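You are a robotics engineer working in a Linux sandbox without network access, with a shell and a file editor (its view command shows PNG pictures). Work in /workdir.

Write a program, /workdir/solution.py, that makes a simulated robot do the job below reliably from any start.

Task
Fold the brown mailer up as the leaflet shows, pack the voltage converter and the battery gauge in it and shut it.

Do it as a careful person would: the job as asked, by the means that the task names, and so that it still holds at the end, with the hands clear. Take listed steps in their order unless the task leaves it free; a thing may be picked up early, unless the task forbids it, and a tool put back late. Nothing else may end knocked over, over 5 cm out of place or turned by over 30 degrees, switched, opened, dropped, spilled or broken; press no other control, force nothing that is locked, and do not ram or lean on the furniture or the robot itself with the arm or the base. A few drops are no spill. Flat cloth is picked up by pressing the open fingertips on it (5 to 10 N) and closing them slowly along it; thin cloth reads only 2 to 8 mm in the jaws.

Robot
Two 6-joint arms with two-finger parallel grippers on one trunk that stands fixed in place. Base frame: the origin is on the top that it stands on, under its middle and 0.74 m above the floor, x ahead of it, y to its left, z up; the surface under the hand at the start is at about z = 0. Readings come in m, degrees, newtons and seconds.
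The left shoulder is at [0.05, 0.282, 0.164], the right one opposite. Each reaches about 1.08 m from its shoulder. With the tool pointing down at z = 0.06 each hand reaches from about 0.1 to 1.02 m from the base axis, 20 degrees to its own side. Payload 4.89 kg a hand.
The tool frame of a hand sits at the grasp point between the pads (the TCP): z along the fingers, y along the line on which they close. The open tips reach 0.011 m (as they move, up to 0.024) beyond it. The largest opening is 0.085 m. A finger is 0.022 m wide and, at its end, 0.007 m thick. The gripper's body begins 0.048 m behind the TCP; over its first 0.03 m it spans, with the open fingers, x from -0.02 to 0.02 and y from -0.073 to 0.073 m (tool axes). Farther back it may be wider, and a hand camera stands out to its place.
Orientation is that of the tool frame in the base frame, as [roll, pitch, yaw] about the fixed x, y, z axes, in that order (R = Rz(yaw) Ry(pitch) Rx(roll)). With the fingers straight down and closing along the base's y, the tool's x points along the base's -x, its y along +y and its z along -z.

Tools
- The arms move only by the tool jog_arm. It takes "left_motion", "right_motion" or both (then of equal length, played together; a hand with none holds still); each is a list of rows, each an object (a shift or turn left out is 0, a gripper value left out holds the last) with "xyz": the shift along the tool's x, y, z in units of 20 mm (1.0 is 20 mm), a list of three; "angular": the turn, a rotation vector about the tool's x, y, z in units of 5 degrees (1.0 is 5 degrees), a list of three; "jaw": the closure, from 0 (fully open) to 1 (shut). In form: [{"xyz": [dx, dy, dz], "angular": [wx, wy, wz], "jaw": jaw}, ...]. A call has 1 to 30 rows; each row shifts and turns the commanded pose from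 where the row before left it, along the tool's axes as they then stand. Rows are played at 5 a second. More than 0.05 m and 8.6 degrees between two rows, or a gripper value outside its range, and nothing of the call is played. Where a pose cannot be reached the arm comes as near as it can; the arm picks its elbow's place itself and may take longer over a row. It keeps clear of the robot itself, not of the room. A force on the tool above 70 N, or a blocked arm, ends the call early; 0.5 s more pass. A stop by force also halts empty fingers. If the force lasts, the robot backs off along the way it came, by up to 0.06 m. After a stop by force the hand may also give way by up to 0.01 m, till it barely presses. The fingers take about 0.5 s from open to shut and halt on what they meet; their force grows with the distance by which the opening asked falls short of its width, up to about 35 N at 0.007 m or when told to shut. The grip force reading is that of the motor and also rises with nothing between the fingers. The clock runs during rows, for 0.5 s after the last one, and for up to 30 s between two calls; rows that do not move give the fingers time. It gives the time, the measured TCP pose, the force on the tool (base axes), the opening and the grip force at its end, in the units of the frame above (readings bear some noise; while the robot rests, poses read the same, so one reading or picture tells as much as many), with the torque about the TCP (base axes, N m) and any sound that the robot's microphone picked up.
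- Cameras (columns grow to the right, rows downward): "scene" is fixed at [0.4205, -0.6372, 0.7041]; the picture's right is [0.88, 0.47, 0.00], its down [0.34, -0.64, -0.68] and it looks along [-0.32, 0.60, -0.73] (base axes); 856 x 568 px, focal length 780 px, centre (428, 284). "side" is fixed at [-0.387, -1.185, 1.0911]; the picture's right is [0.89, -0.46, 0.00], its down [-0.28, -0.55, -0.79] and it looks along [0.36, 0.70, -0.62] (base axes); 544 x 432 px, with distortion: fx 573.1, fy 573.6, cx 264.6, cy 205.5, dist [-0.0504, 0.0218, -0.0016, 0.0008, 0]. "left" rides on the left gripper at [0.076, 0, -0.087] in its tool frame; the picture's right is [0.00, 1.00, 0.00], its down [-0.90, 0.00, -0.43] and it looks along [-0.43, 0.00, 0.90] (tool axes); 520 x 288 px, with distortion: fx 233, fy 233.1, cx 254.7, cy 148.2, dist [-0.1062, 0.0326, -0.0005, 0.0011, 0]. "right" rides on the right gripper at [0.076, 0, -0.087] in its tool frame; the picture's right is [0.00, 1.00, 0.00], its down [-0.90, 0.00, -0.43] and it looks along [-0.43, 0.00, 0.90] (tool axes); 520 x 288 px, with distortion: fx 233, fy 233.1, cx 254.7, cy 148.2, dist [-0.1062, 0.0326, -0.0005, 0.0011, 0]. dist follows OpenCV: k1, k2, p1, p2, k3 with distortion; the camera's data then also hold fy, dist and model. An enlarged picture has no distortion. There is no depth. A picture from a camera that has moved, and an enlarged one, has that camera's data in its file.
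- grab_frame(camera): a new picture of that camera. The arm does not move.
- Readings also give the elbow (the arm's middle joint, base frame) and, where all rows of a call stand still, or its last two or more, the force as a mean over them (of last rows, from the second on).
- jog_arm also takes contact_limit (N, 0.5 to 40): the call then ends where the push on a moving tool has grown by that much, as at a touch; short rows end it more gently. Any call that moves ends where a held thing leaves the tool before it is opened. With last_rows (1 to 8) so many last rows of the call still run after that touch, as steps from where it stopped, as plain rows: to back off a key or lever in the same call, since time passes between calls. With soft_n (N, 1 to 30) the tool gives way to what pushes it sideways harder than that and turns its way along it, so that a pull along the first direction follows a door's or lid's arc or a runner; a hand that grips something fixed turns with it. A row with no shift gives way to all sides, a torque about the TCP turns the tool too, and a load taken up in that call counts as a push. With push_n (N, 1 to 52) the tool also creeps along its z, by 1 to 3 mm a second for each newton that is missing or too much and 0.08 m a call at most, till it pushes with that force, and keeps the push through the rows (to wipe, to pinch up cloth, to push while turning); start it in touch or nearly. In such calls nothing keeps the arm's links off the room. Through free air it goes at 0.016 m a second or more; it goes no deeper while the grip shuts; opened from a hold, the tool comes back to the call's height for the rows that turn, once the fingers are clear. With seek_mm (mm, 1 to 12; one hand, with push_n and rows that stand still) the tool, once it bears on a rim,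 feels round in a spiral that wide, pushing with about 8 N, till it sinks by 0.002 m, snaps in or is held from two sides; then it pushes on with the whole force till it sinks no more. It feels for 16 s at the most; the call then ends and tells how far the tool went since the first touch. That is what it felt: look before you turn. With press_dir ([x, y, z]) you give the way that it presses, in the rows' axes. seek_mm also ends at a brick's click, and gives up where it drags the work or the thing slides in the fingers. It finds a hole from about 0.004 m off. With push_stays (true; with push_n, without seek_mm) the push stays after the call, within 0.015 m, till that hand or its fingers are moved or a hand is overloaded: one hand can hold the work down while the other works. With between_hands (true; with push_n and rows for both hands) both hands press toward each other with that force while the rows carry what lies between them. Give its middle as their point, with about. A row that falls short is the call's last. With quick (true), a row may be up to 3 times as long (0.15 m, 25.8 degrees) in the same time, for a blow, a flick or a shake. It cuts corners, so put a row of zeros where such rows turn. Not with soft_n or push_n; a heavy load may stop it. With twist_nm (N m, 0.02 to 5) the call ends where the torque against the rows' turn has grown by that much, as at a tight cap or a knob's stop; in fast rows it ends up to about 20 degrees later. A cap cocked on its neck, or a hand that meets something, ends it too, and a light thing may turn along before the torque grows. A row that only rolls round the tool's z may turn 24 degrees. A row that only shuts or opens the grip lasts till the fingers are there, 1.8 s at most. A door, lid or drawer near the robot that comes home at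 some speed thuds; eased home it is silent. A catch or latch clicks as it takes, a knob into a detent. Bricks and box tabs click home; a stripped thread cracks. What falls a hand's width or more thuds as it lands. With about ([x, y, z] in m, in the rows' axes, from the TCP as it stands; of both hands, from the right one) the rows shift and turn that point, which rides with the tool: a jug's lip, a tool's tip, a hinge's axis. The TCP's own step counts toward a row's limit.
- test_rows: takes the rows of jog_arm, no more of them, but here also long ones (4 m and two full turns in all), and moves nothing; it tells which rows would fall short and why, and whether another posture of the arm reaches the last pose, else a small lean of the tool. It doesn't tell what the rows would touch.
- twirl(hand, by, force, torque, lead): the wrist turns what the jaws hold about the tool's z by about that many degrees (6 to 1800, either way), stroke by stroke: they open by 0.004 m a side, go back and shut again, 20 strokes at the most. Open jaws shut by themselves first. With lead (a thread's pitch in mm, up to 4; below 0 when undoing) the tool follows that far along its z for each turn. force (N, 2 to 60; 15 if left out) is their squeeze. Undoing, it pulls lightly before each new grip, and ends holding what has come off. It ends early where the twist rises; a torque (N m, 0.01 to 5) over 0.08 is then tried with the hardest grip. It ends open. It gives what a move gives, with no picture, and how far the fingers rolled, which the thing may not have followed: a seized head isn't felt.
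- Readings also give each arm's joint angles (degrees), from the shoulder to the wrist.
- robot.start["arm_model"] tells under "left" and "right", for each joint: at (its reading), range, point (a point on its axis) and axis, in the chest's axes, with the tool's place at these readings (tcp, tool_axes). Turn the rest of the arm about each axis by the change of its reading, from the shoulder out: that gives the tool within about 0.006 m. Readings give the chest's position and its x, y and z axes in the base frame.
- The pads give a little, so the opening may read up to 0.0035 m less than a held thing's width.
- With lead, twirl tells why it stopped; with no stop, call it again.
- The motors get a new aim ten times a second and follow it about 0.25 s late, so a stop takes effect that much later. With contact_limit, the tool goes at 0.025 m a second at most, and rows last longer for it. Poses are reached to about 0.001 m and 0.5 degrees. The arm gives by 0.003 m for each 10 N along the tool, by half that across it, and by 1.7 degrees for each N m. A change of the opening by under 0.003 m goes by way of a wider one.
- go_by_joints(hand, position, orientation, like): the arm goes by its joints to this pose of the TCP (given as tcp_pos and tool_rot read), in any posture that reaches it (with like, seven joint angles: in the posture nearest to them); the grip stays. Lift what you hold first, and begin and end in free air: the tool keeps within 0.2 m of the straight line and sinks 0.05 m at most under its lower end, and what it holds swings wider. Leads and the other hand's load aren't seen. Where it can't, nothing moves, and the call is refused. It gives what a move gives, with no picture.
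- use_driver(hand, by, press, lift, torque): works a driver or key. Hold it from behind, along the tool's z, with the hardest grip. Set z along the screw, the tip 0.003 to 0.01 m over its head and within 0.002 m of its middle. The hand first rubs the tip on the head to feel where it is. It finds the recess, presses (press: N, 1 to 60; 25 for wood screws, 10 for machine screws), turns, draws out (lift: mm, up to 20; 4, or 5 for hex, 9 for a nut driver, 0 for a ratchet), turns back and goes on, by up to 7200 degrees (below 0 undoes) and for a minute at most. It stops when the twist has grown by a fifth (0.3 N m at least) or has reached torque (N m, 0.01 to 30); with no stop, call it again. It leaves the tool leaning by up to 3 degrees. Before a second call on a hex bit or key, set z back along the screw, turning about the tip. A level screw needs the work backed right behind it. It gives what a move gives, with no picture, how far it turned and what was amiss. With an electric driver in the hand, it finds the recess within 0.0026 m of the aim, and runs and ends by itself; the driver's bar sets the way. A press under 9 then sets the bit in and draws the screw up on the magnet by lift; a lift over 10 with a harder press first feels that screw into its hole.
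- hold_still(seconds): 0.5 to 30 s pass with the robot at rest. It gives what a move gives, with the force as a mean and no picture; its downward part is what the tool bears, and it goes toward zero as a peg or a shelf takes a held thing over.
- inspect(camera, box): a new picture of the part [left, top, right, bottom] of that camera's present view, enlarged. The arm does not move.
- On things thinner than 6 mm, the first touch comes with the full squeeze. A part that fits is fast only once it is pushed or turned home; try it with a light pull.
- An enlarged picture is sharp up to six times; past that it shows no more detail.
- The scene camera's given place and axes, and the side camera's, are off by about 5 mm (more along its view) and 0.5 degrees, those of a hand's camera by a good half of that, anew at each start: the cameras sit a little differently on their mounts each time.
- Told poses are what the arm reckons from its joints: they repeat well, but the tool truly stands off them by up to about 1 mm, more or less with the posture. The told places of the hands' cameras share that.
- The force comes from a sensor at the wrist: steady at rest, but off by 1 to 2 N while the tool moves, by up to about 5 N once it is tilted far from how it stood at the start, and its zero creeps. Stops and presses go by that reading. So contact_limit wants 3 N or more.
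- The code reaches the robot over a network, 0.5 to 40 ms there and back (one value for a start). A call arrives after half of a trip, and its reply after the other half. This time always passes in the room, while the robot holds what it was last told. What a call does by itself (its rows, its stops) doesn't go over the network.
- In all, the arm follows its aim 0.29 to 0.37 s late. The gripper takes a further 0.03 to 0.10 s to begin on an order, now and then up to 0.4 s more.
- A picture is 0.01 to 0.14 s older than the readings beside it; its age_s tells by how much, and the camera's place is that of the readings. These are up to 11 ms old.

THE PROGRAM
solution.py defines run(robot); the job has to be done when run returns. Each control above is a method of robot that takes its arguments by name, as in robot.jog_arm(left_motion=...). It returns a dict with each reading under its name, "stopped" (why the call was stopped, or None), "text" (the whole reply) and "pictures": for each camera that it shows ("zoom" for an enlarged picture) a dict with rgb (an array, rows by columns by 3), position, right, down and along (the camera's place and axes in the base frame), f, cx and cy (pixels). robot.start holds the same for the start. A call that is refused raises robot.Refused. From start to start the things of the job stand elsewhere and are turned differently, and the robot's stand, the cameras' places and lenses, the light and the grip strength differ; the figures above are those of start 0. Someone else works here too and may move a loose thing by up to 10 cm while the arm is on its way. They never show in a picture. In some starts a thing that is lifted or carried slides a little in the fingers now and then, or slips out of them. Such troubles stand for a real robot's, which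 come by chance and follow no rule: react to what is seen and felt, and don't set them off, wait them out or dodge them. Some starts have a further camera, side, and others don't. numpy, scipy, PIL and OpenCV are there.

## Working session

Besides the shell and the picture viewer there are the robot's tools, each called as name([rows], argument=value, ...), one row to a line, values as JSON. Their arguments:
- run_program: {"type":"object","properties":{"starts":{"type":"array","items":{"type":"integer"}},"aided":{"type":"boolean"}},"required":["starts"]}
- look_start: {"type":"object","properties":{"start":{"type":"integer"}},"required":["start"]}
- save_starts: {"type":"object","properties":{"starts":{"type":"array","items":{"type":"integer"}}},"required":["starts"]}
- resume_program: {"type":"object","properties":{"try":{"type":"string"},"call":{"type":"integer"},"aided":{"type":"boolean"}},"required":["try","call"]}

Start 0 reads:
time: 0.0
left_tcp_pos: [0.5005, 0.2535, 0.278]
left_tool_rot: [-180.0, 0.0, 180.0]
left_force: [0.0, 0.0, 0.0]
left_torque: [0.0, 0.0, 0.0]
left_opening: 0.0851
left_gripper_force: 0.0
left_joint angles: [4.2, -4.7, 0.0, 104.6, 99.9, 90.0, 4.2]
left_elbow: [0.0251, 0.4158, 0.5881]
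right_tcp_pos: [0.5371, -0.1611, 0.2996]
right_tool_rot: [179.9, -0.1, -180.0]
right_force: [0.0, 0.0, 0.0]
right_torque: [0.0, 0.0, 0.0]
right_opening: 0.0851
right_gripper_force: 0.2
right_joint angles: [14.2, 5.0, 0.0, 91.7, 96.7, 89.9, 14.1]
right_elbow: [0.0941, -0.4041, 0.587]
chest position: [0.0001, 0.0001, 0.1639]
chest axes: [[1.0, 0.0, 0.0], [0.0, 1.0, 0.0], [0.0, 0.0, 1.0]]
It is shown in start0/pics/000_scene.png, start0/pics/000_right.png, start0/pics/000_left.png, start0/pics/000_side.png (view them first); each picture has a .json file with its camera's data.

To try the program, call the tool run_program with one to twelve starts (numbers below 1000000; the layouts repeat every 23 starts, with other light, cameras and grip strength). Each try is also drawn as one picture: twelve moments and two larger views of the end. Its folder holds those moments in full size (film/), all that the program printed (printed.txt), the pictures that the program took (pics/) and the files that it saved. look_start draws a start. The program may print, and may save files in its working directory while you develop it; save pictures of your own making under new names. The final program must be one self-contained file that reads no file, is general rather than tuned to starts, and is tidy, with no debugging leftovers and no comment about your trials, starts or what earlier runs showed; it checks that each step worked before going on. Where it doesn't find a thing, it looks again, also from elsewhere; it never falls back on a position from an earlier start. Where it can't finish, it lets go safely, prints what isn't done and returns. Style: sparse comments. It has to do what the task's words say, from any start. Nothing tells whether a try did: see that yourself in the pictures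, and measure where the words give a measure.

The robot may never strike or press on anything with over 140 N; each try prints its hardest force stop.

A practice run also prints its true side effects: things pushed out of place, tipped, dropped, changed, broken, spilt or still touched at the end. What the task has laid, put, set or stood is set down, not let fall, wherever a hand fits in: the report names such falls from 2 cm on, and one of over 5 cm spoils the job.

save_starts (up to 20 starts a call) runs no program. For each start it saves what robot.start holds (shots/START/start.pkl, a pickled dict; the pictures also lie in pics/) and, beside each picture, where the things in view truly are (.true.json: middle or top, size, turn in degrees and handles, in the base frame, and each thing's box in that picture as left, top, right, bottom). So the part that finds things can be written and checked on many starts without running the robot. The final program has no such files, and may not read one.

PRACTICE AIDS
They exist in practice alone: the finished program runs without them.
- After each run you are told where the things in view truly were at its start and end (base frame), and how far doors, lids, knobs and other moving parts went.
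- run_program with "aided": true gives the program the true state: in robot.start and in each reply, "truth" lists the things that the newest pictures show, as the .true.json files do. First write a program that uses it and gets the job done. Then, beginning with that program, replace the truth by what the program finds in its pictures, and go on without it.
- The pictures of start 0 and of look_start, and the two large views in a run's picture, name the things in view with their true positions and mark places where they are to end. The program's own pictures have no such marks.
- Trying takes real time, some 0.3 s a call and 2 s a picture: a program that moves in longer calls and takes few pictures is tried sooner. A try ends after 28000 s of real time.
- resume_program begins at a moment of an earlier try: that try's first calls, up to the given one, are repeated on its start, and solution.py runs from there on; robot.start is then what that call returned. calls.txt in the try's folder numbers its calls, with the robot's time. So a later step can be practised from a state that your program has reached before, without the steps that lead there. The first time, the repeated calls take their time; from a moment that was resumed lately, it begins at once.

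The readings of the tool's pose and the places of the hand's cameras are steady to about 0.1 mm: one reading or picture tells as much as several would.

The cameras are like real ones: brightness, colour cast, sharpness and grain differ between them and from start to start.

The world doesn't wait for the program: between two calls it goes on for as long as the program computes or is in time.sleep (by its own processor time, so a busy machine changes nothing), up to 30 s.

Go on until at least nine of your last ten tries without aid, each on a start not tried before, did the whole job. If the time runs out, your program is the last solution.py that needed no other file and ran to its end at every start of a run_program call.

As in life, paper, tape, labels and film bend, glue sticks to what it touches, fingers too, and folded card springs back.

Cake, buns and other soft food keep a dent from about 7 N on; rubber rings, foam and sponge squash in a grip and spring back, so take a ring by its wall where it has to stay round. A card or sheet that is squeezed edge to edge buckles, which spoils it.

```bash
cd /workdir; ls -laR . | head -50; cat start0/pics/*.json; nproc; free -g; python3 -V
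```

```text
.:
total 16
drwxr-xr-x  4 agent agent 4096 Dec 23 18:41 .
drwxr-xr-x 22 root  root  4096 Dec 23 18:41 ..
drwxr-xr-x  2 agent agent 4096 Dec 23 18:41 pics
drwxr-xr-x  3 agent agent 4096 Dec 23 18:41 start0

./pics:
total 8
drwxr-xr-x 2 agent agent 4096 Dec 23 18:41 .
drwxr-xr-x 4 agent agent 4096 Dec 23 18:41 ..

./start0:
total 12
drwxr-xr-x 3 agent agent 4096 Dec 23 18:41 .
drwxr-xr-x 4 agent agent 4096 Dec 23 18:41 ..
drwxr-xr-x 2 agent agent 4096 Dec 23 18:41 pics

./start0/pics:
total 1436
drwxr-xr-x 2 agent agent   4096 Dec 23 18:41 .
drwxr-xr-x 3 agent agent   4096 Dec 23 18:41 ..
-rw-r--r-- 1 agent agent    276 Jan  1  1970 000_left.json
-rw-r--r-- 1 agent agent 193469 Jan  1  1970 000_left.png
-rw-r--r-- 1 agent agent    275 Jan  1  1970 000_right.json
-rw-r--r-- 1 agent agent 206333 Jan  1  1970 000_right.png
-rw-r--r-- 1 agent agent    196 Jan  1  1970 000_scene.json
-rw-r--r-- 1 agent agent 685440 Jan  1  1970 000_scene.png
-rw-r--r-- 1 agent agent    276 Jan  1  1970 000_side.json
-rw-r--r-- 1 agent agent 351873 Jan  1  1970 000_side.png
{"position": [0.4244, 0.2538, 0.3646], "right": [-0.0007, 1.0, -0.0005], "down": [0.9023, 0.0008, 0.4311], "along": [0.4311, -0.0002, -0.9023], "f": 233.0, "cx": 254.7, "cy": 148.2, "fy": 233.1, "dist": [-0.1062, 0.0326, -0.0005, 0.0011, 0], "model": "radial", "age_s": 0.024}{"position": [0.4609, -0.1622, 0.3852], "right": [-0.0012, 1.0, 0.0008], "down": [0.9026, 0.0007, 0.4303], "along": [0.4303, 0.0012, -0.9026], "f": 233.0, "cx": 254.7, "cy": 148.2, "fy": 233.1, "dist": [-0.1062, 0.0326, -0.0005, 0.0011, 0], "model": "radial", "age_s": 0.034}{"position": [0.4205, -0.6372, 0.7041], "right": [0.8833, 0.4687, 0.0], "down": [0.342, -0.6445, -0.6838], "along": [-0.3205, 0.6041, -0.7296], "f": 780.3, "cx": 428.0, "cy":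 284.0, "age_s": 0.03}{"position": [-0.387, -1.185, 1.0911], "right": [0.8888, -0.4583, 0.0], "down": [-0.2827, -0.5483, -0.787], "along": [0.3607, 0.6995, -0.6169], "f": 573.1, "cx": 264.6, "cy": 205.5, "fy": 573.6, "dist": [-0.0504, 0.0218, -0.0016, 0.0008, 0], "model": "radial", "age_s": 0.044}2
               total        used        free      shared  buff/cache   available
Mem:               3           0           3           0           0           3
Swap:              0           0           0
Python 3.13.15
```

View /workdir/start0/pics/000_scene.png

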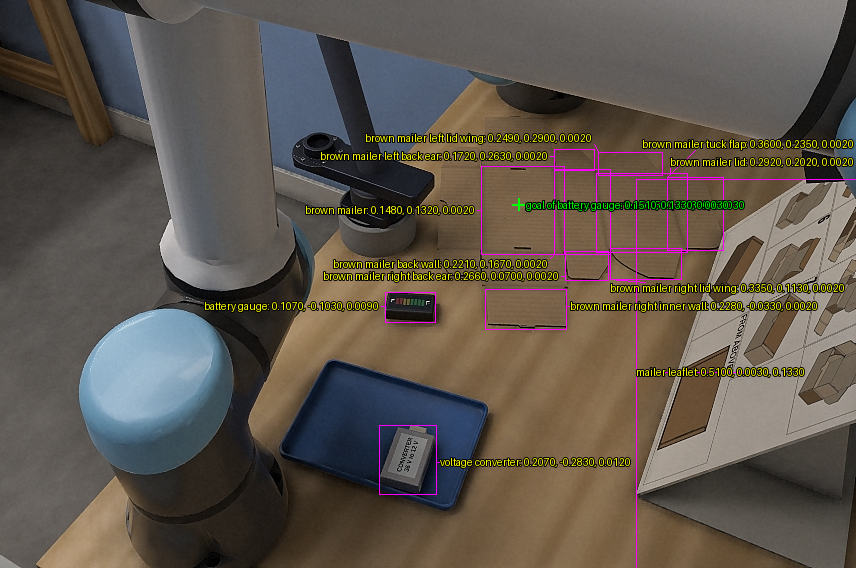

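View /workdir/start0/pics/000_right.png

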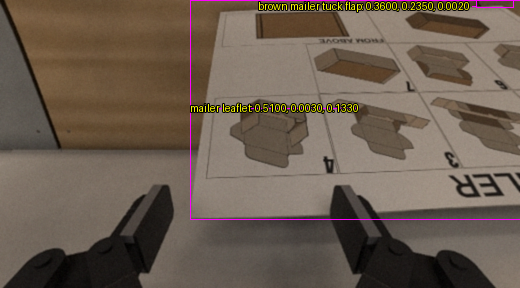

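View /workdir/start0/pics/000_left.png

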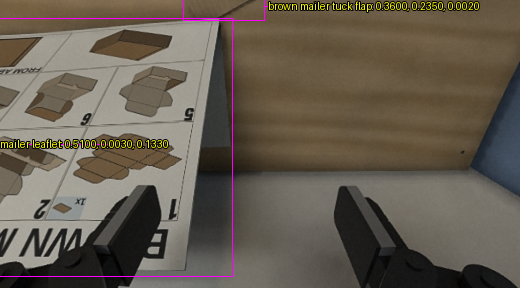

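View /workdir/start0/pics/000_side.png

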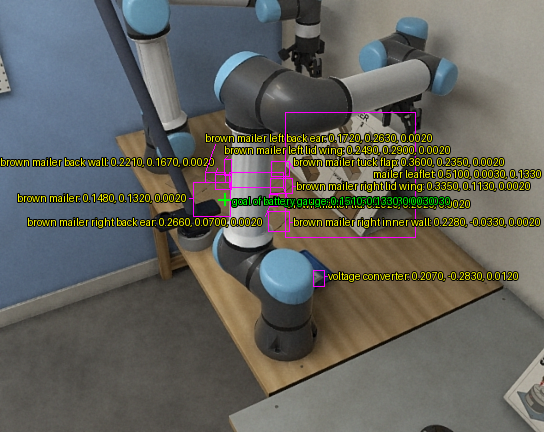

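save_starts(starts=[0,1,2,3,4,5,6,7,8,9,10,11])

```text
shots/0: start.pkl, pics/000_scene.true.json, pics/000_right.true.json, pics/000_left.true.json, pics/000_side.true.json
shots/1: start.pkl, pics/000_scene.true.json, pics/000_right.true.json, pics/000_left.true.json, pics/000_side.true.json
shots/2: start.pkl, pics/000_scene.true.json, pics/000_right.true.json, pics/000_left.true.json, pics/000_side.true.json
shots/3: start.pkl, pics/000_scene.true.json, pics/000_right.true.json, pics/000_left.true.json, pics/000_side.true.json
shots/4: start.pkl, pics/000_scene.true.json, pics/000_right.true.json, pics/000_left.true.json, pics/000_side.true.json
shots/5: start.pkl, pics/000_scene.true.json, pics/000_right.true.json, pics/000_left.true.json, pics/000_side.true.json
shots/6: start.pkl, pics/000_scene.true.json, pics/000_right.true.json, pics/000_left.true.json, pics/000_side.true.json
shots/7: start.pkl, pics/000_scene.true.json, pics/000_right.true.json, pics/000_left.true.json, pics/000_side.true.json
shots/8: start.pkl, pics/000_scene.true.json, pics/000_right.true.json, pics/000_left.true.json, pics/000_side.true.json
shots/9: start.pkl, pics/000_scene.true.json, pics/000_right.true.json, pics/000_left.true.json, pics/000_side.true.json
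shots/10: start.pkl, pics/000_scene.true.json, pics/000_right.true.json, pics/000_left.true.json, pics/000_side.true.json
shots/11: start.pkl, pics/000_scene.true.json, pics/000_right.true.json, pics/000_left.true.json, pics/000_side.true.json
```

```bash
cd /workdir; ls -R shots/0; for f in shots/0/pics/*.true.json; do echo $f; cat $f; echo; done; python3 -c "
import pickle
d=pickle.load(open('shots/0/start.pkl','rb'))
for k,v in d.items():
    if k=='pictures':
        for c,p in v.items(): print(c,{a:(b if a!='rgb' else b.shape) for a,b in p.items()})
    else: print(k,':',v)
"; pip list 2>/dev/null
```

```text
shots/0:
pics
start.pkl

shots/0/pics:
000_left.json
000_left.png
000_left.true.json
000_right.json
000_right.png
000_right.true.json
000_scene.json
000_scene.png
000_scene.true.json
000_side.json
000_side.png
000_side.true.json
shots/0/pics/000_left.true.json
{"time_s": 0.0, "things": [{"name": "brown mailer", "centre": [0.148, 0.132, 0.002], "size": [0.176, 0.103, 0.003], "yaw": -64.0, "tilt": 0, "foot_top_z": [0.0, 0.003]}, {"name": "voltage converter", "centre": [0.207, -0.283, 0.012], "size": [0.068, 0.04, 0.016], "yaw": 102.0, "tilt": 0, "foot_top_z": [0.004, 0.021]}, {"name": "brown mailer inside", "top": [0.151, 0.133, 0.003], "size": [0.132, 0.076], "yaw": -64.0}, {"name": "battery gauge", "centre": [0.107, -0.103, 0.009], "size": [0.058, 0.032, 0.017], "yaw": 23.0, "tilt": 0, "foot_top_z": [0.0, 0.017]}, {"name": "mailer leaflet", "centre": [0.51, 0.003, 0.133], "size": [0.42, 0.193, 0.265], "yaw": -88.0, "tilt": 0, "foot_top_z": [0.0, 0.265], "box": [-13, 18, 232, 276]}, {"name": "brown mailer tuck flap", "centre": [0.36, 0.235, 0.002], "handles": [[0.377, 0.243, 0.002]], "moves": "turns", "axis": [0.44, -0.9, 0.0], "pivot": [0.337, 0.224, 0.002],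 "now": -0.0, "shut_open": [90.0, 0.0], "box": [183, -8, 264, 20]}, {"name": "brown mailer lid", "centre": [0.292, 0.202, 0.002], "moves": "turns", "axis": [0.44, -0.9, 0.0], "pivot": [0.247, 0.18, 0.002], "now": -0.0, "shut_open": [90.0, 0.0]}, {"name": "brown mailer right lid wing", "centre": [0.335, 0.113, 0.002], "handles": [[0.353, 0.099, 0.002]], "moves": "turns", "axis": [-0.9, -0.44, 0.0], "pivot": [0.324, 0.132, 0.002], "now": 0.0, "shut_open": [90.0, 0.0]}, {"name": "brown mailer left lid wing", "centre": [0.249, 0.29, 0.002], "handles": [[0.249, 0.313, 0.002]], "moves": "turns", "axis": [0.9, 0.44, 0.0], "pivot": [0.257, 0.27, 0.002], "now": 0.0, "shut_open": [90.0, 0.0]}, {"name": "brown mailer back wall", "centre": [0.221, 0.167, 0.002], "moves": "turns", "axis": [0.44, -0.9, 0.0], "pivot": [0.194, 0.154, 0.002], "now": -0.0, "shut_open": [90.0, 0.0]}, {"name": "brown mailer right back ear", "centre": [0.266, 0.07, 0.002], "handles": [[0.27, 0.053, 0.002]], "moves": "turns", "axis": [-0.9, -0.44, 0.0], "pivot": [0.258, 0.091, 0.002], "now": 0.0, "shut_open": [90.0, 0.0]}, {"name": "brown mailer left back ear", "centre": [0.172, 0.263, 0.002], "handles": [[0.162, 0.277, 0.002]], "moves": "turns", "axis": [0.9, 0.44, 0.0], "pivot": [0.184, 0.244, 0.002], "now": 0.0, "shut_open": [90.0, 0.0]}, {"name": "brown mailer right inner wall", "centre": [0.228, -0.033, 0.002], "handles": [[0.237, -0.052, 0.002]], "moves": "turns", "axis": [-0.9, -0.44, 0.0], "pivot": [0.215, -0.007, 0.002], "now": -0.0, "shut_open": [90.0, 0.0]}]}
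shots/0/pics/000_right.true.json
{"time_s": 0.0, "things": [{"name": "brown mailer", "centre": [0.148, 0.132, 0.002], "size": [0.176, 0.103, 0.003], "yaw": -64.0, "tilt": 0, "foot_top_z": [0.0, 0.003]}, {"name": "voltage converter", "centre": [0.207, -0.283, 0.012], "size": [0.068, 0.04, 0.016], "yaw": 102.0, "tilt": 0, "foot_top_z": [0.004, 0.021]}, {"name": "brown mailer inside", "top": [0.151, 0.133, 0.003], "size": [0.132, 0.076], "yaw": -64.0}, {"name": "battery gauge", "centre": [0.107, -0.103, 0.009], "size": [0.058, 0.032, 0.017], "yaw": 23.0, "tilt": 0, "foot_top_z": [0.0, 0.017]}, {"name": "mailer leaflet", "centre": [0.51, 0.003, 0.133], "size": [0.42, 0.193, 0.265], "yaw": -88.0, "tilt": 0, "foot_top_z": [0.0, 0.265], "box": [190, 0, 526, 219]}, {"name": "brown mailer tuck flap", "centre": [0.36, 0.235, 0.002], "handles": [[0.377, 0.243, 0.002]], "moves": "turns", "axis": [0.44, -0.9, 0.0], "pivot": [0.337, 0.224, 0.002], "now": -0.0, "shut_open": [90.0, 0.0], "box": [476, -2, 513, 7]}, {"name": "brown mailer lid", "centre": [0.292, 0.202, 0.002], "moves": "turns", "axis": [0.44, -0.9, 0.0], "pivot": [0.247, 0.18, 0.002], "now": -0.0, "shut_open": [90.0, 0.0]}, {"name": "brown mailer right lid wing", "centre": [0.335, 0.113, 0.002], "handles": [[0.353, 0.099, 0.002]], "moves": "turns", "axis": [-0.9, -0.44, 0.0], "pivot": [0.324, 0.132, 0.002], "now": 0.0, "shut_open": [90.0, 0.0]}, {"name": "brown mailer left lid wing", "centre": [0.249, 0.29, 0.002], "handles": [[0.249, 0.313, 0.002]], "moves": "turns", "axis": [0.9, 0.44, 0.0], "pivot": [0.257, 0.27, 0.002], "now": 0.0, "shut_open": [90.0, 0.0]}, {"name": "brown mailer back wall", "centre": [0.221, 0.167, 0.002], "moves": "turns", "axis": [0.44, -0.9, 0.0], "pivot": [0.194, 0.154, 0.002], "now": -0.0, "shut_open":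 [90.0, 0.0]}, {"name": "brown mailer right back ear", "centre": [0.266, 0.07, 0.002], "handles": [[0.27, 0.053, 0.002]], "moves": "turns", "axis": [-0.9, -0.44, 0.0], "pivot": [0.258, 0.091, 0.002], "now": 0.0, "shut_open": [90.0, 0.0]}, {"name": "brown mailer left back ear", "centre": [0.172, 0.263, 0.002], "handles": [[0.162, 0.277, 0.002]], "moves": "turns", "axis": [0.9, 0.44, 0.0], "pivot": [0.184, 0.244, 0.002], "now": 0.0, "shut_open": [90.0, 0.0]}, {"name": "brown mailer right inner wall", "centre": [0.228, -0.033, 0.002], "handles": [[0.237, -0.052, 0.002]], "moves": "turns", "axis": [-0.9, -0.44, 0.0], "pivot": [0.215, -0.007, 0.002], "now": -0.0, "shut_open": [90.0, 0.0]}]}
shots/0/pics/000_scene.true.json
{"time_s": 0.0, "things": [{"name": "brown mailer", "centre": [0.148, 0.132, 0.002], "size": [0.176, 0.103, 0.003], "yaw": -64.0, "tilt": 0, "foot_top_z": [0.0, 0.003], "box": [481, 166, 564, 254]}, {"name": "voltage converter", "centre": [0.207, -0.283, 0.012], "size": [0.068, 0.04, 0.016], "yaw": 102.0, "tilt": 0, "foot_top_z": [0.004, 0.021], "box": [379, 425, 436, 494]}, {"name": "brown mailer inside", "top": [0.151, 0.133, 0.003], "size": [0.132, 0.076], "yaw": -64.0}, {"name": "battery gauge", "centre": [0.107, -0.103, 0.009], "size": [0.058, 0.032, 0.017], "yaw": 23.0, "tilt": 0, "foot_top_z": [0.0, 0.017], "box": [385, 292, 435, 322]}, {"name": "mailer leaflet", "centre": [0.51, 0.003, 0.133], "size": [0.42, 0.193, 0.265], "yaw": -88.0, "tilt": 0, "foot_top_z": [0.0, 0.265], "box": [636, 179, 856, 568]}, {"name": "brown mailer tuck flap", "centre": [0.36, 0.235, 0.002], "handles": [[0.377, 0.243, 0.002]], "moves": "turns", "axis": [0.44, -0.9, 0.0], "pivot": [0.337, 0.224, 0.002], "now": -0.0, "shut_open": [90.0, 0.0], "box": [667, 177, 723, 250]},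 {"name": "brown mailer lid", "centre": [0.292, 0.202, 0.002], "moves": "turns", "axis": [0.44, -0.9, 0.0], "pivot": [0.247, 0.18, 0.002], "now": -0.0, "shut_open": [90.0, 0.0], "box": [596, 173, 687, 252]}, {"name": "brown mailer right lid wing", "centre": [0.335, 0.113, 0.002], "handles": [[0.353, 0.099, 0.002]], "moves": "turns", "axis": [-0.9, -0.44, 0.0], "pivot": [0.324, 0.132, 0.002], "now": 0.0, "shut_open": [90.0, 0.0], "box": [610, 248, 681, 279]}, {"name": "brown mailer left lid wing", "centre": [0.249, 0.29, 0.002], "handles": [[0.249, 0.313, 0.002]], "moves": "turns", "axis": [0.9, 0.44, 0.0], "pivot": [0.257, 0.27, 0.002], "now": 0.0, "shut_open": [90.0, 0.0], "box": [598, 152, 662, 175]}, {"name": "brown mailer back wall", "centre": [0.221, 0.167, 0.002], "moves": "turns", "axis": [0.44, -0.9, 0.0], "pivot": [0.194, 0.154, 0.002], "now": -0.0, "shut_open": [90.0, 0.0], "box": [554, 169, 610, 254]}, {"name": "brown mailer right back ear", "centre": [0.266, 0.07, 0.002], "handles": [[0.27, 0.053, 0.002]], "moves": "turns", "axis": [-0.9, -0.44, 0.0], "pivot": [0.258, 0.091, 0.002], "now": 0.0, "shut_open": [90.0, 0.0], "box": [565, 251, 608, 280]}, {"name": "brown mailer left back ear", "centre": [0.172, 0.263, 0.002], "handles": [[0.162, 0.277, 0.002]], "moves": "turns", "axis": [0.9, 0.44, 0.0], "pivot": [0.184, 0.244, 0.002], "now": 0.0, "shut_open": [90.0, 0.0], "box": [554, 149, 594, 170]}, {"name": "brown mailer right inner wall", "centre": [0.228, -0.033, 0.002], "handles": [[0.237, -0.052, 0.002]], "moves": "turns", "axis": [-0.9, -0.44, 0.0], "pivot": [0.215, -0.007, 0.002], "now": -0.0, "shut_open": [90.0, 0.0], "box": [485, 289, 566, 329]}]}
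shots/0/pics/000_side.true.json
{"time_s": 0.0, "things": [{"name": "brown mailer", "centre": [0.148, 0.132, 0.002], "size": [0.176, 0.103, 0.003], "yaw": -64.0, "tilt": 0, "foot_top_z": [0.0, 0.003], "box": [193, 182, 230, 216]}, {"name": "voltage converter", "centre": [0.207, -0.283, 0.012], "size": [0.068, 0.04, 0.016], "yaw": 102.0, "tilt": 0, "foot_top_z": [0.004, 0.021], "box": [313, 270, 324, 286]}, {"name": "brown mailer inside", "top": [0.151, 0.133, 0.003], "size": [0.132, 0.076], "yaw": -64.0}, {"name": "battery gauge", "centre": [0.107, -0.103, 0.009], "size": [0.058, 0.032, 0.017], "yaw": 23.0, "tilt": 0, "foot_top_z": [0.0, 0.017]}, {"name": "mailer leaflet", "centre": [0.51, 0.003, 0.133], "size": [0.42, 0.193, 0.265], "yaw": -88.0, "tilt": 0, "foot_top_z": [0.0, 0.265], "box": [285, 112, 415, 237]}, {"name": "brown mailer tuck flap", "centre": [0.36, 0.235, 0.002], "handles": [[0.377, 0.243, 0.002]], "moves": "turns", "axis": [0.44, -0.9, 0.0], "pivot": [0.337, 0.224, 0.002], "now": -0.0, "shut_open": [90.0, 0.0], "box": [271, 161, 289, 176]}, {"name": "brown mailer lid", "centre": [0.292, 0.202, 0.002], "moves": "turns", "axis": [0.44, -0.9, 0.0], "pivot": [0.247, 0.18, 0.002], "now": -0.0, "shut_open": [90.0, 0.0], "box": [229, 172, 283, 187]}, {"name": "brown mailer right lid wing", "centre": [0.335, 0.113, 0.002], "handles": [[0.353, 0.099, 0.002]], "moves": "turns", "axis": [-0.9, -0.44, 0.0], "pivot": [0.324, 0.132, 0.002], "now": 0.0, "shut_open": [90.0, 0.0], "box": [270, 178, 292, 193]}, {"name": "brown mailer left lid wing", "centre": [0.249, 0.29, 0.002], "handles": [[0.249, 0.313, 0.002]], "moves": "turns", "axis": [0.9, 0.44, 0.0], "pivot": [0.257, 0.27, 0.002], "now": 0.0, "shut_open": [90.0, 0.0], "box": [224, 159, 231, 175]}, {"name": "brown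 mailer back wall", "centre": [0.221, 0.167, 0.002], "moves": "turns", "axis": [0.44, -0.9, 0.0], "pivot": [0.194, 0.154, 0.002], "now": -0.0, "shut_open": [90.0, 0.0], "box": [215, 174, 231, 189]}, {"name": "brown mailer right back ear", "centre": [0.266, 0.07, 0.002], "handles": [[0.27, 0.053, 0.002]], "moves": "turns", "axis": [-0.9, -0.44, 0.0], "pivot": [0.258, 0.091, 0.002], "now": 0.0, "shut_open": [90.0, 0.0], "box": [269, 194, 277, 206]}, {"name": "brown mailer left back ear", "centre": [0.172, 0.263, 0.002], "handles": [[0.162, 0.277, 0.002]], "moves": "turns", "axis": [0.9, 0.44, 0.0], "pivot": [0.184, 0.244, 0.002], "now": 0.0, "shut_open": [90.0, 0.0], "box": [205, 172, 225, 182]}, {"name": "brown mailer right inner wall", "centre": [0.228, -0.033, 0.002], "handles": [[0.237, -0.052, 0.002]], "moves": "turns", "axis": [-0.9, -0.44, 0.0], "pivot": [0.215, -0.007, 0.002], "now": -0.0, "shut_open": [90.0, 0.0], "box": [268, 211, 289, 231]}]}
stopped : None
text : time: 0.0
left_tcp_pos: [0.5005, 0.2535, 0.278]
left_tool_rot: [-180.0, 0.0, 180.0]
left_force: [0.0, 0.0, 0.0]
left_torque: [0.0, 0.0, 0.0]
left_opening: 0.0851
left_gripper_force: 0.0
left_joint angles: [4.2, -4.7, 0.0, 104.6, 99.9, 90.0, 4.2]
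left_elbow: [0.0251, 0.4158, 0.5881]
right_tcp_pos: [0.5371, -0.1611, 0.2996]
right_tool_rot: [179.9, -0.1, -180.0]
right_force: [0.0, 0.0, 0.0]
right_torque: [0.0, 0.0, 0.0]
right_opening: 0.0851
right_gripper_force: 0.2
right_joint angles: [14.2, 5.0, 0.0, 91.7, 96.7, 89.9, 14.1]
right_elbow: [0.0941, -0.4041, 0.587]
chest position: [0.0001, 0.0001, 0.1639]
chest axes: [[1.0, 0.0, 0.0], [0.0, 1.0, 0.0], [0.0, 0.0, 1.0]]
time : 0.0
left_tcp_pos : [0.5005, 0.2535, 0.278]
left_tool_rot : [-180.0, 0.0, 180.0]
left_force : [0.0, 0.0, 0.0]
left_torque : [0.0, 0.0, 0.0]
left_opening : 0.0851
left_gripper_force : 0.0
left_joint angles : [4.2, -4.7, 0.0, 104.6, 99.9, 90.0, 4.2]
left_elbow : [0.0251, 0.4158, 0.5881]
right_tcp_pos : [0.5371, -0.1611, 0.2996]
right_tool_rot : [179.9, -0.1, -180.0]
right_force : [0.0, 0.0, 0.0]
right_torque : [0.0, 0.0, 0.0]
right_opening : 0.0851
right_gripper_force : 0.2
right_joint angles : [14.2, 5.0, 0.0, 91.7, 96.7, 89.9, 14.1]
right_elbow : [0.0941, -0.4041, 0.587]
chest position : [0.0001, 0.0001, 0.1639]
chest axes : [[1.0, 0.0, 0.0], [0.0, 1.0, 0.0], [0.0, 0.0, 1.0]]
scene {'position': array([ 0.4205, -0.6372,  0.7041]), 'right': array([0.8833, 0.4687, 0.    ]), 'down': array([ 0.342 , -0.6445, -0.6838]), 'along': array([-0.3205,  0.6041, -0.7296]), 'f': 780.3, 'cx': 428.0, 'cy': 284.0, 'age_s': 0.03, 'rgb': (568, 856, 3)}
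right {'position': array([ 0.4609, -0.1622,  0.3852]), 'right': array([-1.2e-03,  1.0e+00,  8.0e-04]), 'down': array([9.026e-01, 7.000e-04, 4.303e-01]), 'along': array([ 0.4303,  0.0012, -0.9026]), 'f': 233.0, 'cx': 254.7, 'cy': 148.2, 'fy': 233.1, 'dist': array([-0.1062,  0.0326, -0.0005,  0.0011,  0.    ]), 'model': 'radial', 'age_s': 0.034, 'rgb': (288, 520, 3)}
left {'position': array([0.4244, 0.2538, 0.3646]), 'right': array([-7.e-04,  1.e+00, -5.e-04]), 'down': array([9.023e-01, 8.000e-04, 4.311e-01]), 'along': array([ 4.311e-01, -2.000e-04, -9.023e-01]), 'f': 233.0, 'cx': 254.7, 'cy': 148.2, 'fy': 233.1, 'dist': array([-0.1062,  0.0326, -0.0005,  0.0011,  0.    ]), 'model': 'radial', 'age_s': 0.024, 'rgb': (288, 520, 3)}
side {'position': array([-0.387 , -1.185 ,  1.0911]), 'right': array([ 0.8888, -0.4583,  0.    ]), 'down': array([-0.2827, -0.5483, -0.787 ]), 'along': array([ 0.3607,  0.6995, -0.6169]), 'f': 573.1, 'cx': 264.6, 'cy': 205.5, 'fy': 573.6, 'dist': array([-0.0504,  0.0218, -0.0016,  0.0008,  0.    ]), 'model': 'radial', 'age_s': 0.044, 'rgb': (432, 544, 3)}
arm_model : {'left': {'at': [4.18, -4.66, 0.0, 104.57, 99.89, 89.99, 4.2], 'range': [[-170.0, 170.0], [-95.0, 112.0], [0.0, 0.0], [2.0, 164.0], [-66.0, 273.0], [-170.0, 170.0], [-175.0, 175.0]], 'point': [[0.06, 0.42, 0.0], [0.0499, 0.2824, 0.0], [0.0499, 0.2824, 0.0], [0.0251, 0.4155, 0.4236], [0.4102, 0.3874, 0.3562], [0.4009, 0.2607, 0.3562], [0.5006, 0.2534, 0.2561]], 'axis': [[0.0, 0.0, -1.0], [0.0729, 0.9973, 0.0], [0.0, 0.0, 0.0], [0.0729, 0.9973, 0.0], [-0.0729, -0.9973, 0.0], [0.9973, -0.0729, -0.0003], [0.0004, 0.0002, 1.0]], 'slides': [False, False, False, False, False, False, False], 'tcp': [0.5006, 0.2534, 0.1141], 'tool_axes': [[-1.0, -0.0004, 0.0004], [-0.0004, 1.0, -0.0002], [-0.0004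, -0.0002, -1.0]]}, 'right': {'at': [14.16, 4.96, 0.0, 91.74, 96.66, 89.94, 14.11], 'range': [[-170.0, 170.0], [-95.0, 112.0], [0.0, 0.0], [2.0, 164.0], [-66.0, 273.0], [-170.0, 170.0], [-175.0, 175.0]], 'point': [[0.06, -0.42, 0.0], [0.0263, -0.2862, 0.0], [0.0263, -0.2862, 0.0], [0.0939, -0.4042, 0.4234], [0.4714, -0.309, 0.3777], [0.4404, -0.1859, 0.3777], [0.5372, -0.1613, 0.2776]], 'axis': [[0.0, 0.0, 1.0], [-0.2446, 0.9696, 0.0], [0.0, 0.0, 0.0], [-0.2446, 0.9696, 0.0], [0.2446, -0.9696, 0.0], [-0.9696, -0.2446, 0.0008], [-0.001, 0.0009, -1.0]], 'slides': [False, False, False, False, False, False, False], 'tcp': [0.5371, -0.1612, 0.1356], 'tool_axes': [[-1.0, -0.0008, 0.001], [-0.0008, 1.0, 0.0009], [-0.001, 0.0009, -1.0]]}}
```

save_starts(starts=[12,13,14,15,16,17,18,19,20,21,22])

```text
shots/12: start.pkl, pics/000_scene.true.json, pics/000_right.true.json, pics/000_left.true.json, pics/000_side.true.json
shots/13: start.pkl, pics/000_scene.true.json, pics/000_right.true.json, pics/000_left.true.json, pics/000_side.true.json
shots/14: start.pkl, pics/000_scene.true.json, pics/000_right.true.json, pics/000_left.true.json, pics/000_side.true.json
shots/15: start.pkl, pics/000_scene.true.json, pics/000_right.true.json, pics/000_left.true.json, pics/000_side.true.json
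shots/16: start.pkl, pics/000_scene.true.json, pics/000_right.true.json, pics/000_left.true.json, pics/000_side.true.json
shots/17: start.pkl, pics/000_scene.true.json, pics/000_right.true.json, pics/000_left.true.json, pics/000_side.true.json
shots/18: start.pkl, pics/000_scene.true.json, pics/000_right.true.json, pics/000_left.true.json, pics/000_side.true.json
shots/19: start.pkl, pics/000_scene.true.json, pics/000_right.true.json, pics/000_left.true.json, pics/000_side.true.json
shots/20: start.pkl, pics/000_scene.true.json, pics/000_right.true.json, pics/000_left.true.json, pics/000_side.true.json
shots/21: start.pkl, pics/000_scene.true.json, pics/000_right.true.json, pics/000_left.true.json, pics/000_side.true.json
shots/22: start.pkl, pics/000_scene.true.json, pics/000_right.true.json, pics/000_left.true.json, pics/000_side.true.json
```

```bash
cd /workdir; cat > summ.py <<'E'
import json,pickle,numpy as np
from PIL import Image
for s in range(23):
    t=json.load(open(f'shots/{s}/pics/000_scene.true.json'))['things']
    d=pickle.load(open(f'shots/{s}/start.pkl','rb'))
    print(s,list(d['pictures']), d['pictures']['scene']['position'], d['left_tcp_pos'], d['right_tcp_pos'], d['chest position'], d['arm_model']['left']['point'][0])
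    for x in t:
        if 'size' in x: print('    ',x['name'],x.get('centre',x.get('top')),x['size'],x['yaw'], x.get('foot_top_z'))
    print('    ',[ (x['name'][13:],x['pivot']) for x in t if x['name'] in('brown mailer back wall',)])
ims=[Image.open(f'shots/{s}/pics/000_scene.png') for s in range(23)]
for k in range(4):
    W=Image.new('RGB',(856*2,568*3))
    for i,im in enumerate(ims[k*6:k*6+6]): W.paste(im,((i%2)*856,(i//2)*568))
    W.save(f'm{k}.png')
E
python3 summ.py; python3 -c "
import cv2,scipy,numpy;print(cv2.__version__,scipy.__version__,numpy.__version__)
import matplotlib"
```

```text
0 ['scene', 'right', 'left', 'side'] [ 0.4205 -0.6372  0.7041] [0.5005, 0.2535, 0.278] [0.5371, -0.1611, 0.2996] [0.0001, 0.0001, 0.1639] [0.06, 0.42, 0.0]
     brown mailer [0.148, 0.132, 0.002] [0.176, 0.103, 0.003] -64.0 [0.0, 0.003]
     voltage converter [0.207, -0.283, 0.012] [0.068, 0.04, 0.016] 102.0 [0.004, 0.021]
     brown mailer inside [0.151, 0.133, 0.003] [0.132, 0.076] -64.0 None
     battery gauge [0.107, -0.103, 0.009] [0.058, 0.032, 0.017] 23.0 [0.0, 0.017]
     mailer leaflet [0.51, 0.003, 0.133] [0.42, 0.193, 0.265] -88.0 [0.0, 0.265]
     [('back wall', [0.194, 0.154, 0.002])]
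1 ['scene', 'right', 'left', 'side'] [0.5775 0.6383 0.6813] [0.5094, 0.2352, 0.3342] [0.6159, -0.1887, 0.2705] [-0.0, -0.0001, 0.1639] [0.06, 0.42, 0.0]
     brown mailer [0.217, -0.124, 0.002] [0.176, 0.103, 0.003] 110.0 [0.0, 0.003]
     voltage converter [0.095, 0.209, 0.012] [0.068, 0.04, 0.016] -68.0 [0.004, 0.021]
     brown mailer inside [0.214, -0.125, 0.003] [0.132, 0.076] 110.0 None
     battery gauge [0.33, 0.281, 0.009] [0.058, 0.032, 0.017] 140.0 [0.0, 0.017]
     []
2 ['scene', 'right', 'left', 'side'] [ 1.095  -0.4683  0.9515] [0.2041, 0.7843, 0.3] [0.5602, -0.03, 0.2757] [0.0, 0.0001, 0.1638] [0.06, 0.42, 0.0]
     brown mailer [0.159, -0.083, 0.002] [0.176, 0.103, 0.003] 74.0 [0.0, 0.003]
     voltage converter [0.089, 0.209, 0.012] [0.068, 0.04, 0.016] 3.0 [0.004, 0.021]
     brown mailer inside [0.155, -0.082, 0.003] [0.132, 0.076] 74.0 None
     battery gauge [0.221, 0.349, 0.009] [0.058, 0.032, 0.017] 39.0 [0.0, 0.017]
     brass thumb nut [0.115, 0.962, 0.11] [0.025, 0.025, 0.026] 90.0 [0.097, 0.123]
     motor end cover [0.115, 1.0, 0.092] [0.101, 0.101, 0.039] 90.0 [0.072, 0.111]
     burnt brushplate [0.1, 0.81, 0.008] [0.087, 0.087, 0.015] 102.0 [0.0, 0.015]
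     brass thumb nut [0.115, 1.038, 0.11] [0.025, 0.025, 0.026] 90.0 [0.097, 0.123]
     []
3 ['scene', 'right', 'left', 'side'] [0.7261 0.7898 0.8391] [0.325, 0.7328, 0.2795] [0.5615, -0.0016, 0.3032] [-0.0, -0.0, 0.164] [0.06, 0.42, 0.0]
     brown mailer [0.226, -0.02, 0.002] [0.176, 0.103, 0.003] 69.0 [0.0, 0.003]
     voltage converter [0.269, 0.182, 0.011] [0.068, 0.04, 0.016] 172.0 [0.003, 0.02]
     brown mailer inside [0.222, -0.019, 0.003] [0.132, 0.076] 69.0 None
     battery gauge [0.224, 0.34, 0.009] [0.058, 0.032, 0.017] -95.0 [0.0, 0.017]
     brass thumb nut [0.115, 0.962, 0.11] [0.025, 0.025, 0.026] 90.0 [0.097, 0.123]
     burnt brushplate [0.1, 0.81, 0.008] [0.087, 0.087, 0.015] 102.0 [0.0, 0.015]
     motor end cover [0.115, 1.0, 0.092] [0.101, 0.101, 0.039] 90.0 [0.072, 0.111]
     brass thumb nut [0.115, 1.038, 0.11] [0.025, 0.025, 0.026] 90.0 [0.097, 0.123]
     []
4 ['scene', 'right', 'left', 'side'] [-0.1378  0.5276  0.9193] [0.6063, 0.3492, 0.28] [0.5584, -0.0511, 0.2703] [-0.0002, -0.0, 0.164] [0.06, 0.42, 0.0]
     brown mailer [0.16, -0.118, 0.002] [0.176, 0.103, 0.003] 92.0 [0.0, 0.003]
     voltage converter [0.209, 0.29, 0.008] [0.068, 0.04, 0.016] 167.0 [0.0, 0.017]
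     brown mailer inside [0.156, -0.118, 0.003] [0.132, 0.076] 92.0 None
     battery gauge [0.005, 0.219, 0.013] [0.058, 0.032, 0.017] 75.0 [0.004, 0.021]
     []
5 ['scene', 'right', 'left', 'side'] [0.3987 0.4945 0.8882] [0.5353, 0.1681, 0.337] [0.5209, -0.4095, 0.2694] [-0.0, 0.0001, 0.1639] [0.06, 0.42, 0.0]
     brown mailer [0.195, -0.178, 0.002] [0.176, 0.103, 0.003] 114.0 [0.0, 0.003]
     voltage converter [0.213, 0.263, 0.012] [0.068, 0.04, 0.016] -37.0 [0.004, 0.021]
     brown mailer inside [0.191, -0.179, 0.003] [0.132, 0.076] 114.0 None
     battery gauge [0.166, 0.088, 0.009] [0.058, 0.032, 0.017] -56.0 [0.0, 0.017]
     blue parts tray [0.247, 0.237, 0.006] [0.13, 0.19, 0.012] 71.0 [0.0, 0.012]
     []
6 ['scene', 'right', 'left', 'side'] [ 0.3559 -0.9529  0.8666] [0.5778, 0.2936, 0.3209] [0.4418, -0.1752, 0.2738] [0.0002, 0.0002, 0.164] [0.06, 0.42, 0.0]
     brown mailer [0.159, 0.144, 0.002] [0.176, 0.103, 0.003] -99.0 [0.0, 0.003]
     voltage converter [0.225, -0.22, 0.012] [0.068, 0.04, 0.016] 11.0 [0.004, 0.021]
     brown mailer inside [0.163, 0.144, 0.003] [0.132, 0.076] -99.0 None
     battery gauge [0.226, -0.134, 0.009] [0.058, 0.032, 0.017] 118.0 [0.0, 0.017]
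     mailer leaflet [0.488, -0.087, 0.134] [0.42, 0.193, 0.265] -98.0 [0.0, 0.268]
     blue parts tray [0.192, -0.26, 0.006] [0.13, 0.19, 0.012] -62.0 [0.0, 0.012]
     []
7 ['scene', 'right', 'left', 'side'] [0.5604 0.6086 0.9324] [0.5594, 0.4567, 0.3292] [0.5461, -0.1275, 0.2921] [-0.0, 0.0001, 0.164] [0.06, 0.42, 0.0]
     brown mailer [0.203, -0.1, 0.002] [0.176, 0.103, 0.003] 106.0 [0.0, 0.003]
     voltage converter [0.005, 0.221, 0.012] [0.068, 0.04, 0.016] 52.0 [0.004, 0.021]
     brown mailer inside [0.199, -0.101, 0.003] [0.132, 0.076] 106.0 None
     battery gauge [0.11, 0.249, 0.013] [0.058, 0.032, 0.017] 31.0 [0.004, 0.021]
     []
8 ['scene', 'right', 'left', 'side'] [0.4146 0.5513 0.6507] [0.4704, -0.0637, 0.287] [0.3572, -0.4905, 0.2414] [-0.0, 0.0001, 0.1641] [0.06, 0.42, 0.0]
     brown mailer [0.141, -0.189, 0.002] [0.176, 0.103, 0.003] 109.0 [0.0, 0.003]
     voltage converter [0.069, 0.195, 0.012] [0.068, 0.04, 0.016] 134.0 [0.004, 0.021]
     brown mailer inside [0.137, -0.19, 0.003] [0.132, 0.076] 109.0 None
     battery gauge [0.172, 0.049, 0.009] [0.058, 0.032, 0.017] 113.0 [0.0, 0.017]
     []
9 ['scene', 'right', 'left', 'side'] [-0.2211  0.7056  0.8931] [0.3588, 0.6935, 0.3083] [0.5482, -0.1189, 0.2426] [0.0, 0.0001, 0.164] [0.06, 0.42, 0.0]
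     brown mailer [0.188, -0.078, 0.002] [0.176, 0.103, 0.003] 108.0 [0.0, 0.003]
     voltage converter [0.036, 0.147, 0.008] [0.068, 0.04, 0.016] -115.0 [0.0, 0.017]
     brown mailer inside [0.184, -0.079, 0.003] [0.132, 0.076] 108.0 None
     battery gauge [0.095, 0.259, 0.013] [0.058, 0.032, 0.017] -106.0 [0.004, 0.021]
     burnt brushplate [0.1, 0.81, 0.008] [0.087, 0.087, 0.015] 102.0 [0.0, 0.015]
     []
10 ['scene', 'right', 'left', 'side'] [-0.183   0.6635  0.8508] [0.596, 0.4326, 0.2875] [0.5536, -0.0918, 0.2819] [-0.0, 0.0001, 0.164] [0.06, 0.42, 0.0]
     brown mailer [0.199, -0.084, 0.002] [0.176, 0.103, 0.003] 76.0 [0.0, 0.003]
     voltage converter [0.018, 0.273, 0.012] [0.068, 0.04, 0.016] 75.0 [0.004, 0.021]
     brown mailer inside [0.195, -0.083, 0.003] [0.132, 0.076] 76.0 None
     battery gauge [0.229, 0.236, 0.009] [0.058, 0.032, 0.017] -60.0 [0.0, 0.017]
     []
11 ['scene', 'right', 'left', 'side'] [1.013  0.8334 1.1461] [0.4253, 0.5535, 0.3711] [0.6758, -0.4313, 0.2461] [-0.0, 0.0001, 0.164] [0.06, 0.42, 0.0]
     brown mailer [0.107, -0.147, 0.002] [0.176, 0.103, 0.003] 98.0 [0.0, 0.003]
     voltage converter [0.028, 0.278, 0.012] [0.068, 0.04, 0.016] 31.0 [0.004, 0.021]
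     brown mailer inside [0.103, -0.148, 0.003] [0.132, 0.076] 98.0 None
     battery gauge [0.236, 0.065, 0.009] [0.058, 0.032, 0.017] 79.0 [0.0, 0.017]
     []
12 ['scene', 'right', 'left', 'side'] [0.4747 0.6091 0.6397] [0.548, 0.1209, 0.2884] [0.5075, -0.313, 0.2767] [-0.0002, 0.0, 0.1639] [0.06, 0.42, 0.0]
     brown mailer [0.143, -0.165, 0.002] [0.176, 0.103, 0.003] 104.0 [0.0, 0.003]
     voltage converter [0.242, 0.158, 0.008] [0.068, 0.04, 0.016] 65.0 [0.0, 0.017]
     brown mailer inside [0.139, -0.166, 0.003] [0.132, 0.076] 104.0 None
     battery gauge [0.059, 0.246, 0.013] [0.058, 0.032, 0.017] 23.0 [0.004, 0.021]
     []
13 ['scene', 'right', 'left', 'side'] [0.6752 0.2026 0.9281] [0.5586, 0.0506, 0.2651] [0.5524, -0.4345, 0.2403] [0.0, 0.0001, 0.1639] [0.06, 0.42, 0.0]
     brown mailer [0.15, -0.161, 0.002] [0.176, 0.103, 0.003] 55.0 [0.0, 0.003]
     voltage converter [0.013, 0.202, 0.012] [0.068, 0.04, 0.016] -146.0 [0.004, 0.021]
     brown mailer inside [0.147, -0.159, 0.003] [0.132, 0.076] 55.0 None
     battery gauge [0.232, 0.104, 0.009] [0.058, 0.032, 0.017] 5.0 [0.0, 0.017]
     []
14 ['scene', 'right', 'left', 'side'] [0.9683 0.7463 0.7686] [0.5035, 0.2472, 0.3287] [0.5562, -0.2796, 0.2593] [-0.0001, -0.0001, 0.1642] [0.06, 0.42, 0.0]
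     brown mailer [0.28, -0.08, 0.002] [0.176, 0.103, 0.003] 88.0 [0.0, 0.003]
     voltage converter [0.043, 0.15, 0.008] [0.068, 0.04, 0.016] 25.0 [0.0, 0.017]
     brown mailer inside [0.276, -0.079, 0.003] [0.132, 0.076] 88.0 None
     battery gauge [0.346, 0.107, 0.011] [0.058, 0.032, 0.017] 119.0 [0.0, 0.021]
     []
15 ['scene', 'right', 'left', 'side'] [0.5924 0.4872 0.8645] [0.5545, 0.3185, 0.2874] [0.5513, -0.1036, 0.3083] [0.0, 0.0002, 0.1641] [0.06, 0.42, 0.0]
     brown mailer [0.185, -0.074, 0.002] [0.176, 0.103, 0.003] 110.0 [0.0, 0.003]
     voltage converter [0.024, 0.2, 0.008] [0.068, 0.04, 0.016] -1.0 [0.0, 0.017]
     brown mailer inside [0.181, -0.075, 0.003] [0.132, 0.076] 110.0 None
     battery gauge [0.12, 0.155, 0.01] [0.058, 0.032, 0.017] 77.0 [0.0, 0.02]
     []
16 ['scene', 'right', 'left', 'side'] [-0.3189 -0.5881  0.9125] [0.5573, 0.0641, 0.317] [0.5542, -0.4502, 0.3412] [-0.0, 0.0, 0.1641] [0.06, 0.42, 0.0]
     brown mailer [0.14, 0.082, 0.002] [0.176, 0.103, 0.003] -101.0 [0.0, 0.003]
     voltage converter [0.01, -0.227, 0.008] [0.068, 0.04, 0.016] 84.0 [0.0, 0.017]
     brown mailer inside [0.144, 0.082, 0.003] [0.132, 0.076] -101.0 None
     battery gauge [0.011, -0.129, 0.009] [0.058, 0.032, 0.017] 178.0 [0.0, 0.017]
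     mailer leaflet [0.496, 0.098, 0.134] [0.42, 0.193, 0.265] -88.0 [0.0, 0.268]
     []
17 ['scene', 'right', 'left', 'side'] [0.4283 0.7748 0.6406] [0.6386, 0.2538, 0.2758] [0.6565, -0.362, 0.3216] [0.0, 0.0, 0.1641] [0.06, 0.42, 0.0]
     brown mailer [0.144, -0.143, 0.002] [0.176, 0.103, 0.003] 92.0 [0.0, 0.003]
     voltage converter [0.128, 0.215, 0.012] [0.068, 0.04, 0.016] 54.0 [0.004, 0.021]
     brown mailer inside [0.14, -0.143, 0.003] [0.132, 0.076] 92.0 None
     battery gauge [0.265, 0.185, 0.009] [0.058, 0.032, 0.017] -56.0 [0.0, 0.017]
     []
18 ['scene', 'right', 'left', 'side'] [ 0.5121 -1.0052  0.9464] [0.466, 0.09, 0.2471] [0.5648, -0.2863, 0.3411] [0.0001, -0.0, 0.1639] [0.06, 0.42, 0.0]
     brown mailer [0.142, 0.106, 0.002] [0.176, 0.103, 0.003] -101.0 [0.0, 0.003]
     voltage converter [0.237, -0.194, 0.012] [0.068, 0.04, 0.016] -164.0 [0.004, 0.021]
     brown mailer inside [0.146, 0.105, 0.003] [0.132, 0.076] -101.0 None
     battery gauge [0.009, -0.203, 0.009] [0.058, 0.032, 0.017] -95.0 [0.0, 0.017]
     mailer leaflet [0.511, 0.023, 0.134] [0.42, 0.193, 0.265] -85.0 [0.0, 0.268]
     [('back wall', [0.192, 0.096, 0.002])]
19 ['scene', 'right', 'left', 'side'] [-0.2218  0.3299  0.9203] [0.6021, 0.2686, 0.3315] [0.5234, -0.2022, 0.3275] [0.0001, 0.0001, 0.1639] [0.06, 0.42, 0.0]
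     brown mailer [0.156, -0.109, 0.002] [0.176, 0.103, 0.003] 118.0 [0.0, 0.003]
     voltage converter [0.021, 0.136, 0.012] [0.068, 0.04, 0.016] -110.0 [0.004, 0.021]
     brown mailer inside [0.153, -0.111, 0.003] [0.132, 0.076] 118.0 None
     battery gauge [0.241, 0.177, 0.009] [0.058, 0.032, 0.017] -138.0 [0.0, 0.017]
     []
20 ['scene', 'right', 'left', 'side'] [-0.0805  0.8809  0.8964] [0.2317, 0.7649, 0.3418] [0.5592, -0.0476, 0.3316] [0.0001, 0.0001, 0.1639] [0.06, 0.42, 0.0]
     brown mailer [0.177, -0.098, 0.002] [0.176, 0.103, 0.003] 58.0 [0.0, 0.003]
     voltage converter [0.283, 0.222, 0.008] [0.068, 0.04, 0.016] 172.0 [0.0, 0.017]
     brown mailer inside [0.173, -0.096, 0.003] [0.132, 0.076] 58.0 None
     battery gauge [0.188, 0.358, 0.009] [0.058, 0.032, 0.017] -164.0 [0.0, 0.017]
     brass thumb nut [0.115, 0.962, 0.11] [0.025, 0.025, 0.026] 90.0 [0.097, 0.123]
     motor end cover [0.115, 1.0, 0.092] [0.101, 0.101, 0.039] 90.0 [0.072, 0.111]
     burnt brushplate [0.1, 0.81, 0.008] [0.087, 0.087, 0.015] 102.0 [0.0, 0.015]
     brass thumb nut [0.115, 1.038, 0.11] [0.025, 0.025, 0.026] 90.0 [0.097, 0.123]
     []
21 ['scene', 'right', 'left', 'side'] [0.7436 0.6067 0.6414] [0.6026, 0.2596, 0.3171] [0.5314, -0.1793, 0.3225] [0.0001, 0.0, 0.1638] [0.06, 0.42, 0.0]
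     brown mailer [0.105, -0.155, 0.002] [0.176, 0.103, 0.003] 107.0 [0.0, 0.003]
     voltage converter [0.03, 0.184, 0.012] [0.068, 0.04, 0.016] 119.0 [0.004, 0.021]
     brown mailer inside [0.101, -0.156, 0.003] [0.132, 0.076] 107.0 None
     battery gauge [0.243, 0.271, 0.009] [0.058, 0.032, 0.017] -134.0 [0.0, 0.017]
     []
22 ['scene', 'right', 'left', 'side'] [0.9334 0.9961 0.9618] [0.3817, 0.6659, 0.3523] [0.5529, -0.0942, 0.3017] [0.0001, 0.0, 0.164] [0.06, 0.42, 0.0]
     brown mailer [0.15, -0.104, 0.002] [0.176, 0.103, 0.003] 94.0 [0.0, 0.003]
     voltage converter [0.103, 0.265, 0.012] [0.068, 0.04, 0.016] -39.0 [0.004, 0.021]
     brown mailer inside [0.146, -0.105, 0.003] [0.132, 0.076] 94.0 None
     battery gauge [0.234, 0.169, 0.009] [0.058, 0.032, 0.017] -101.0 [0.0, 0.017]
     []
4.12.0 1.16.1 2.3.5Traceback (most recent call last):
  File "<string>", line 3, in <module>
    import matplotlib
ModuleNotFoundError: No module named 'matplotlib'
```

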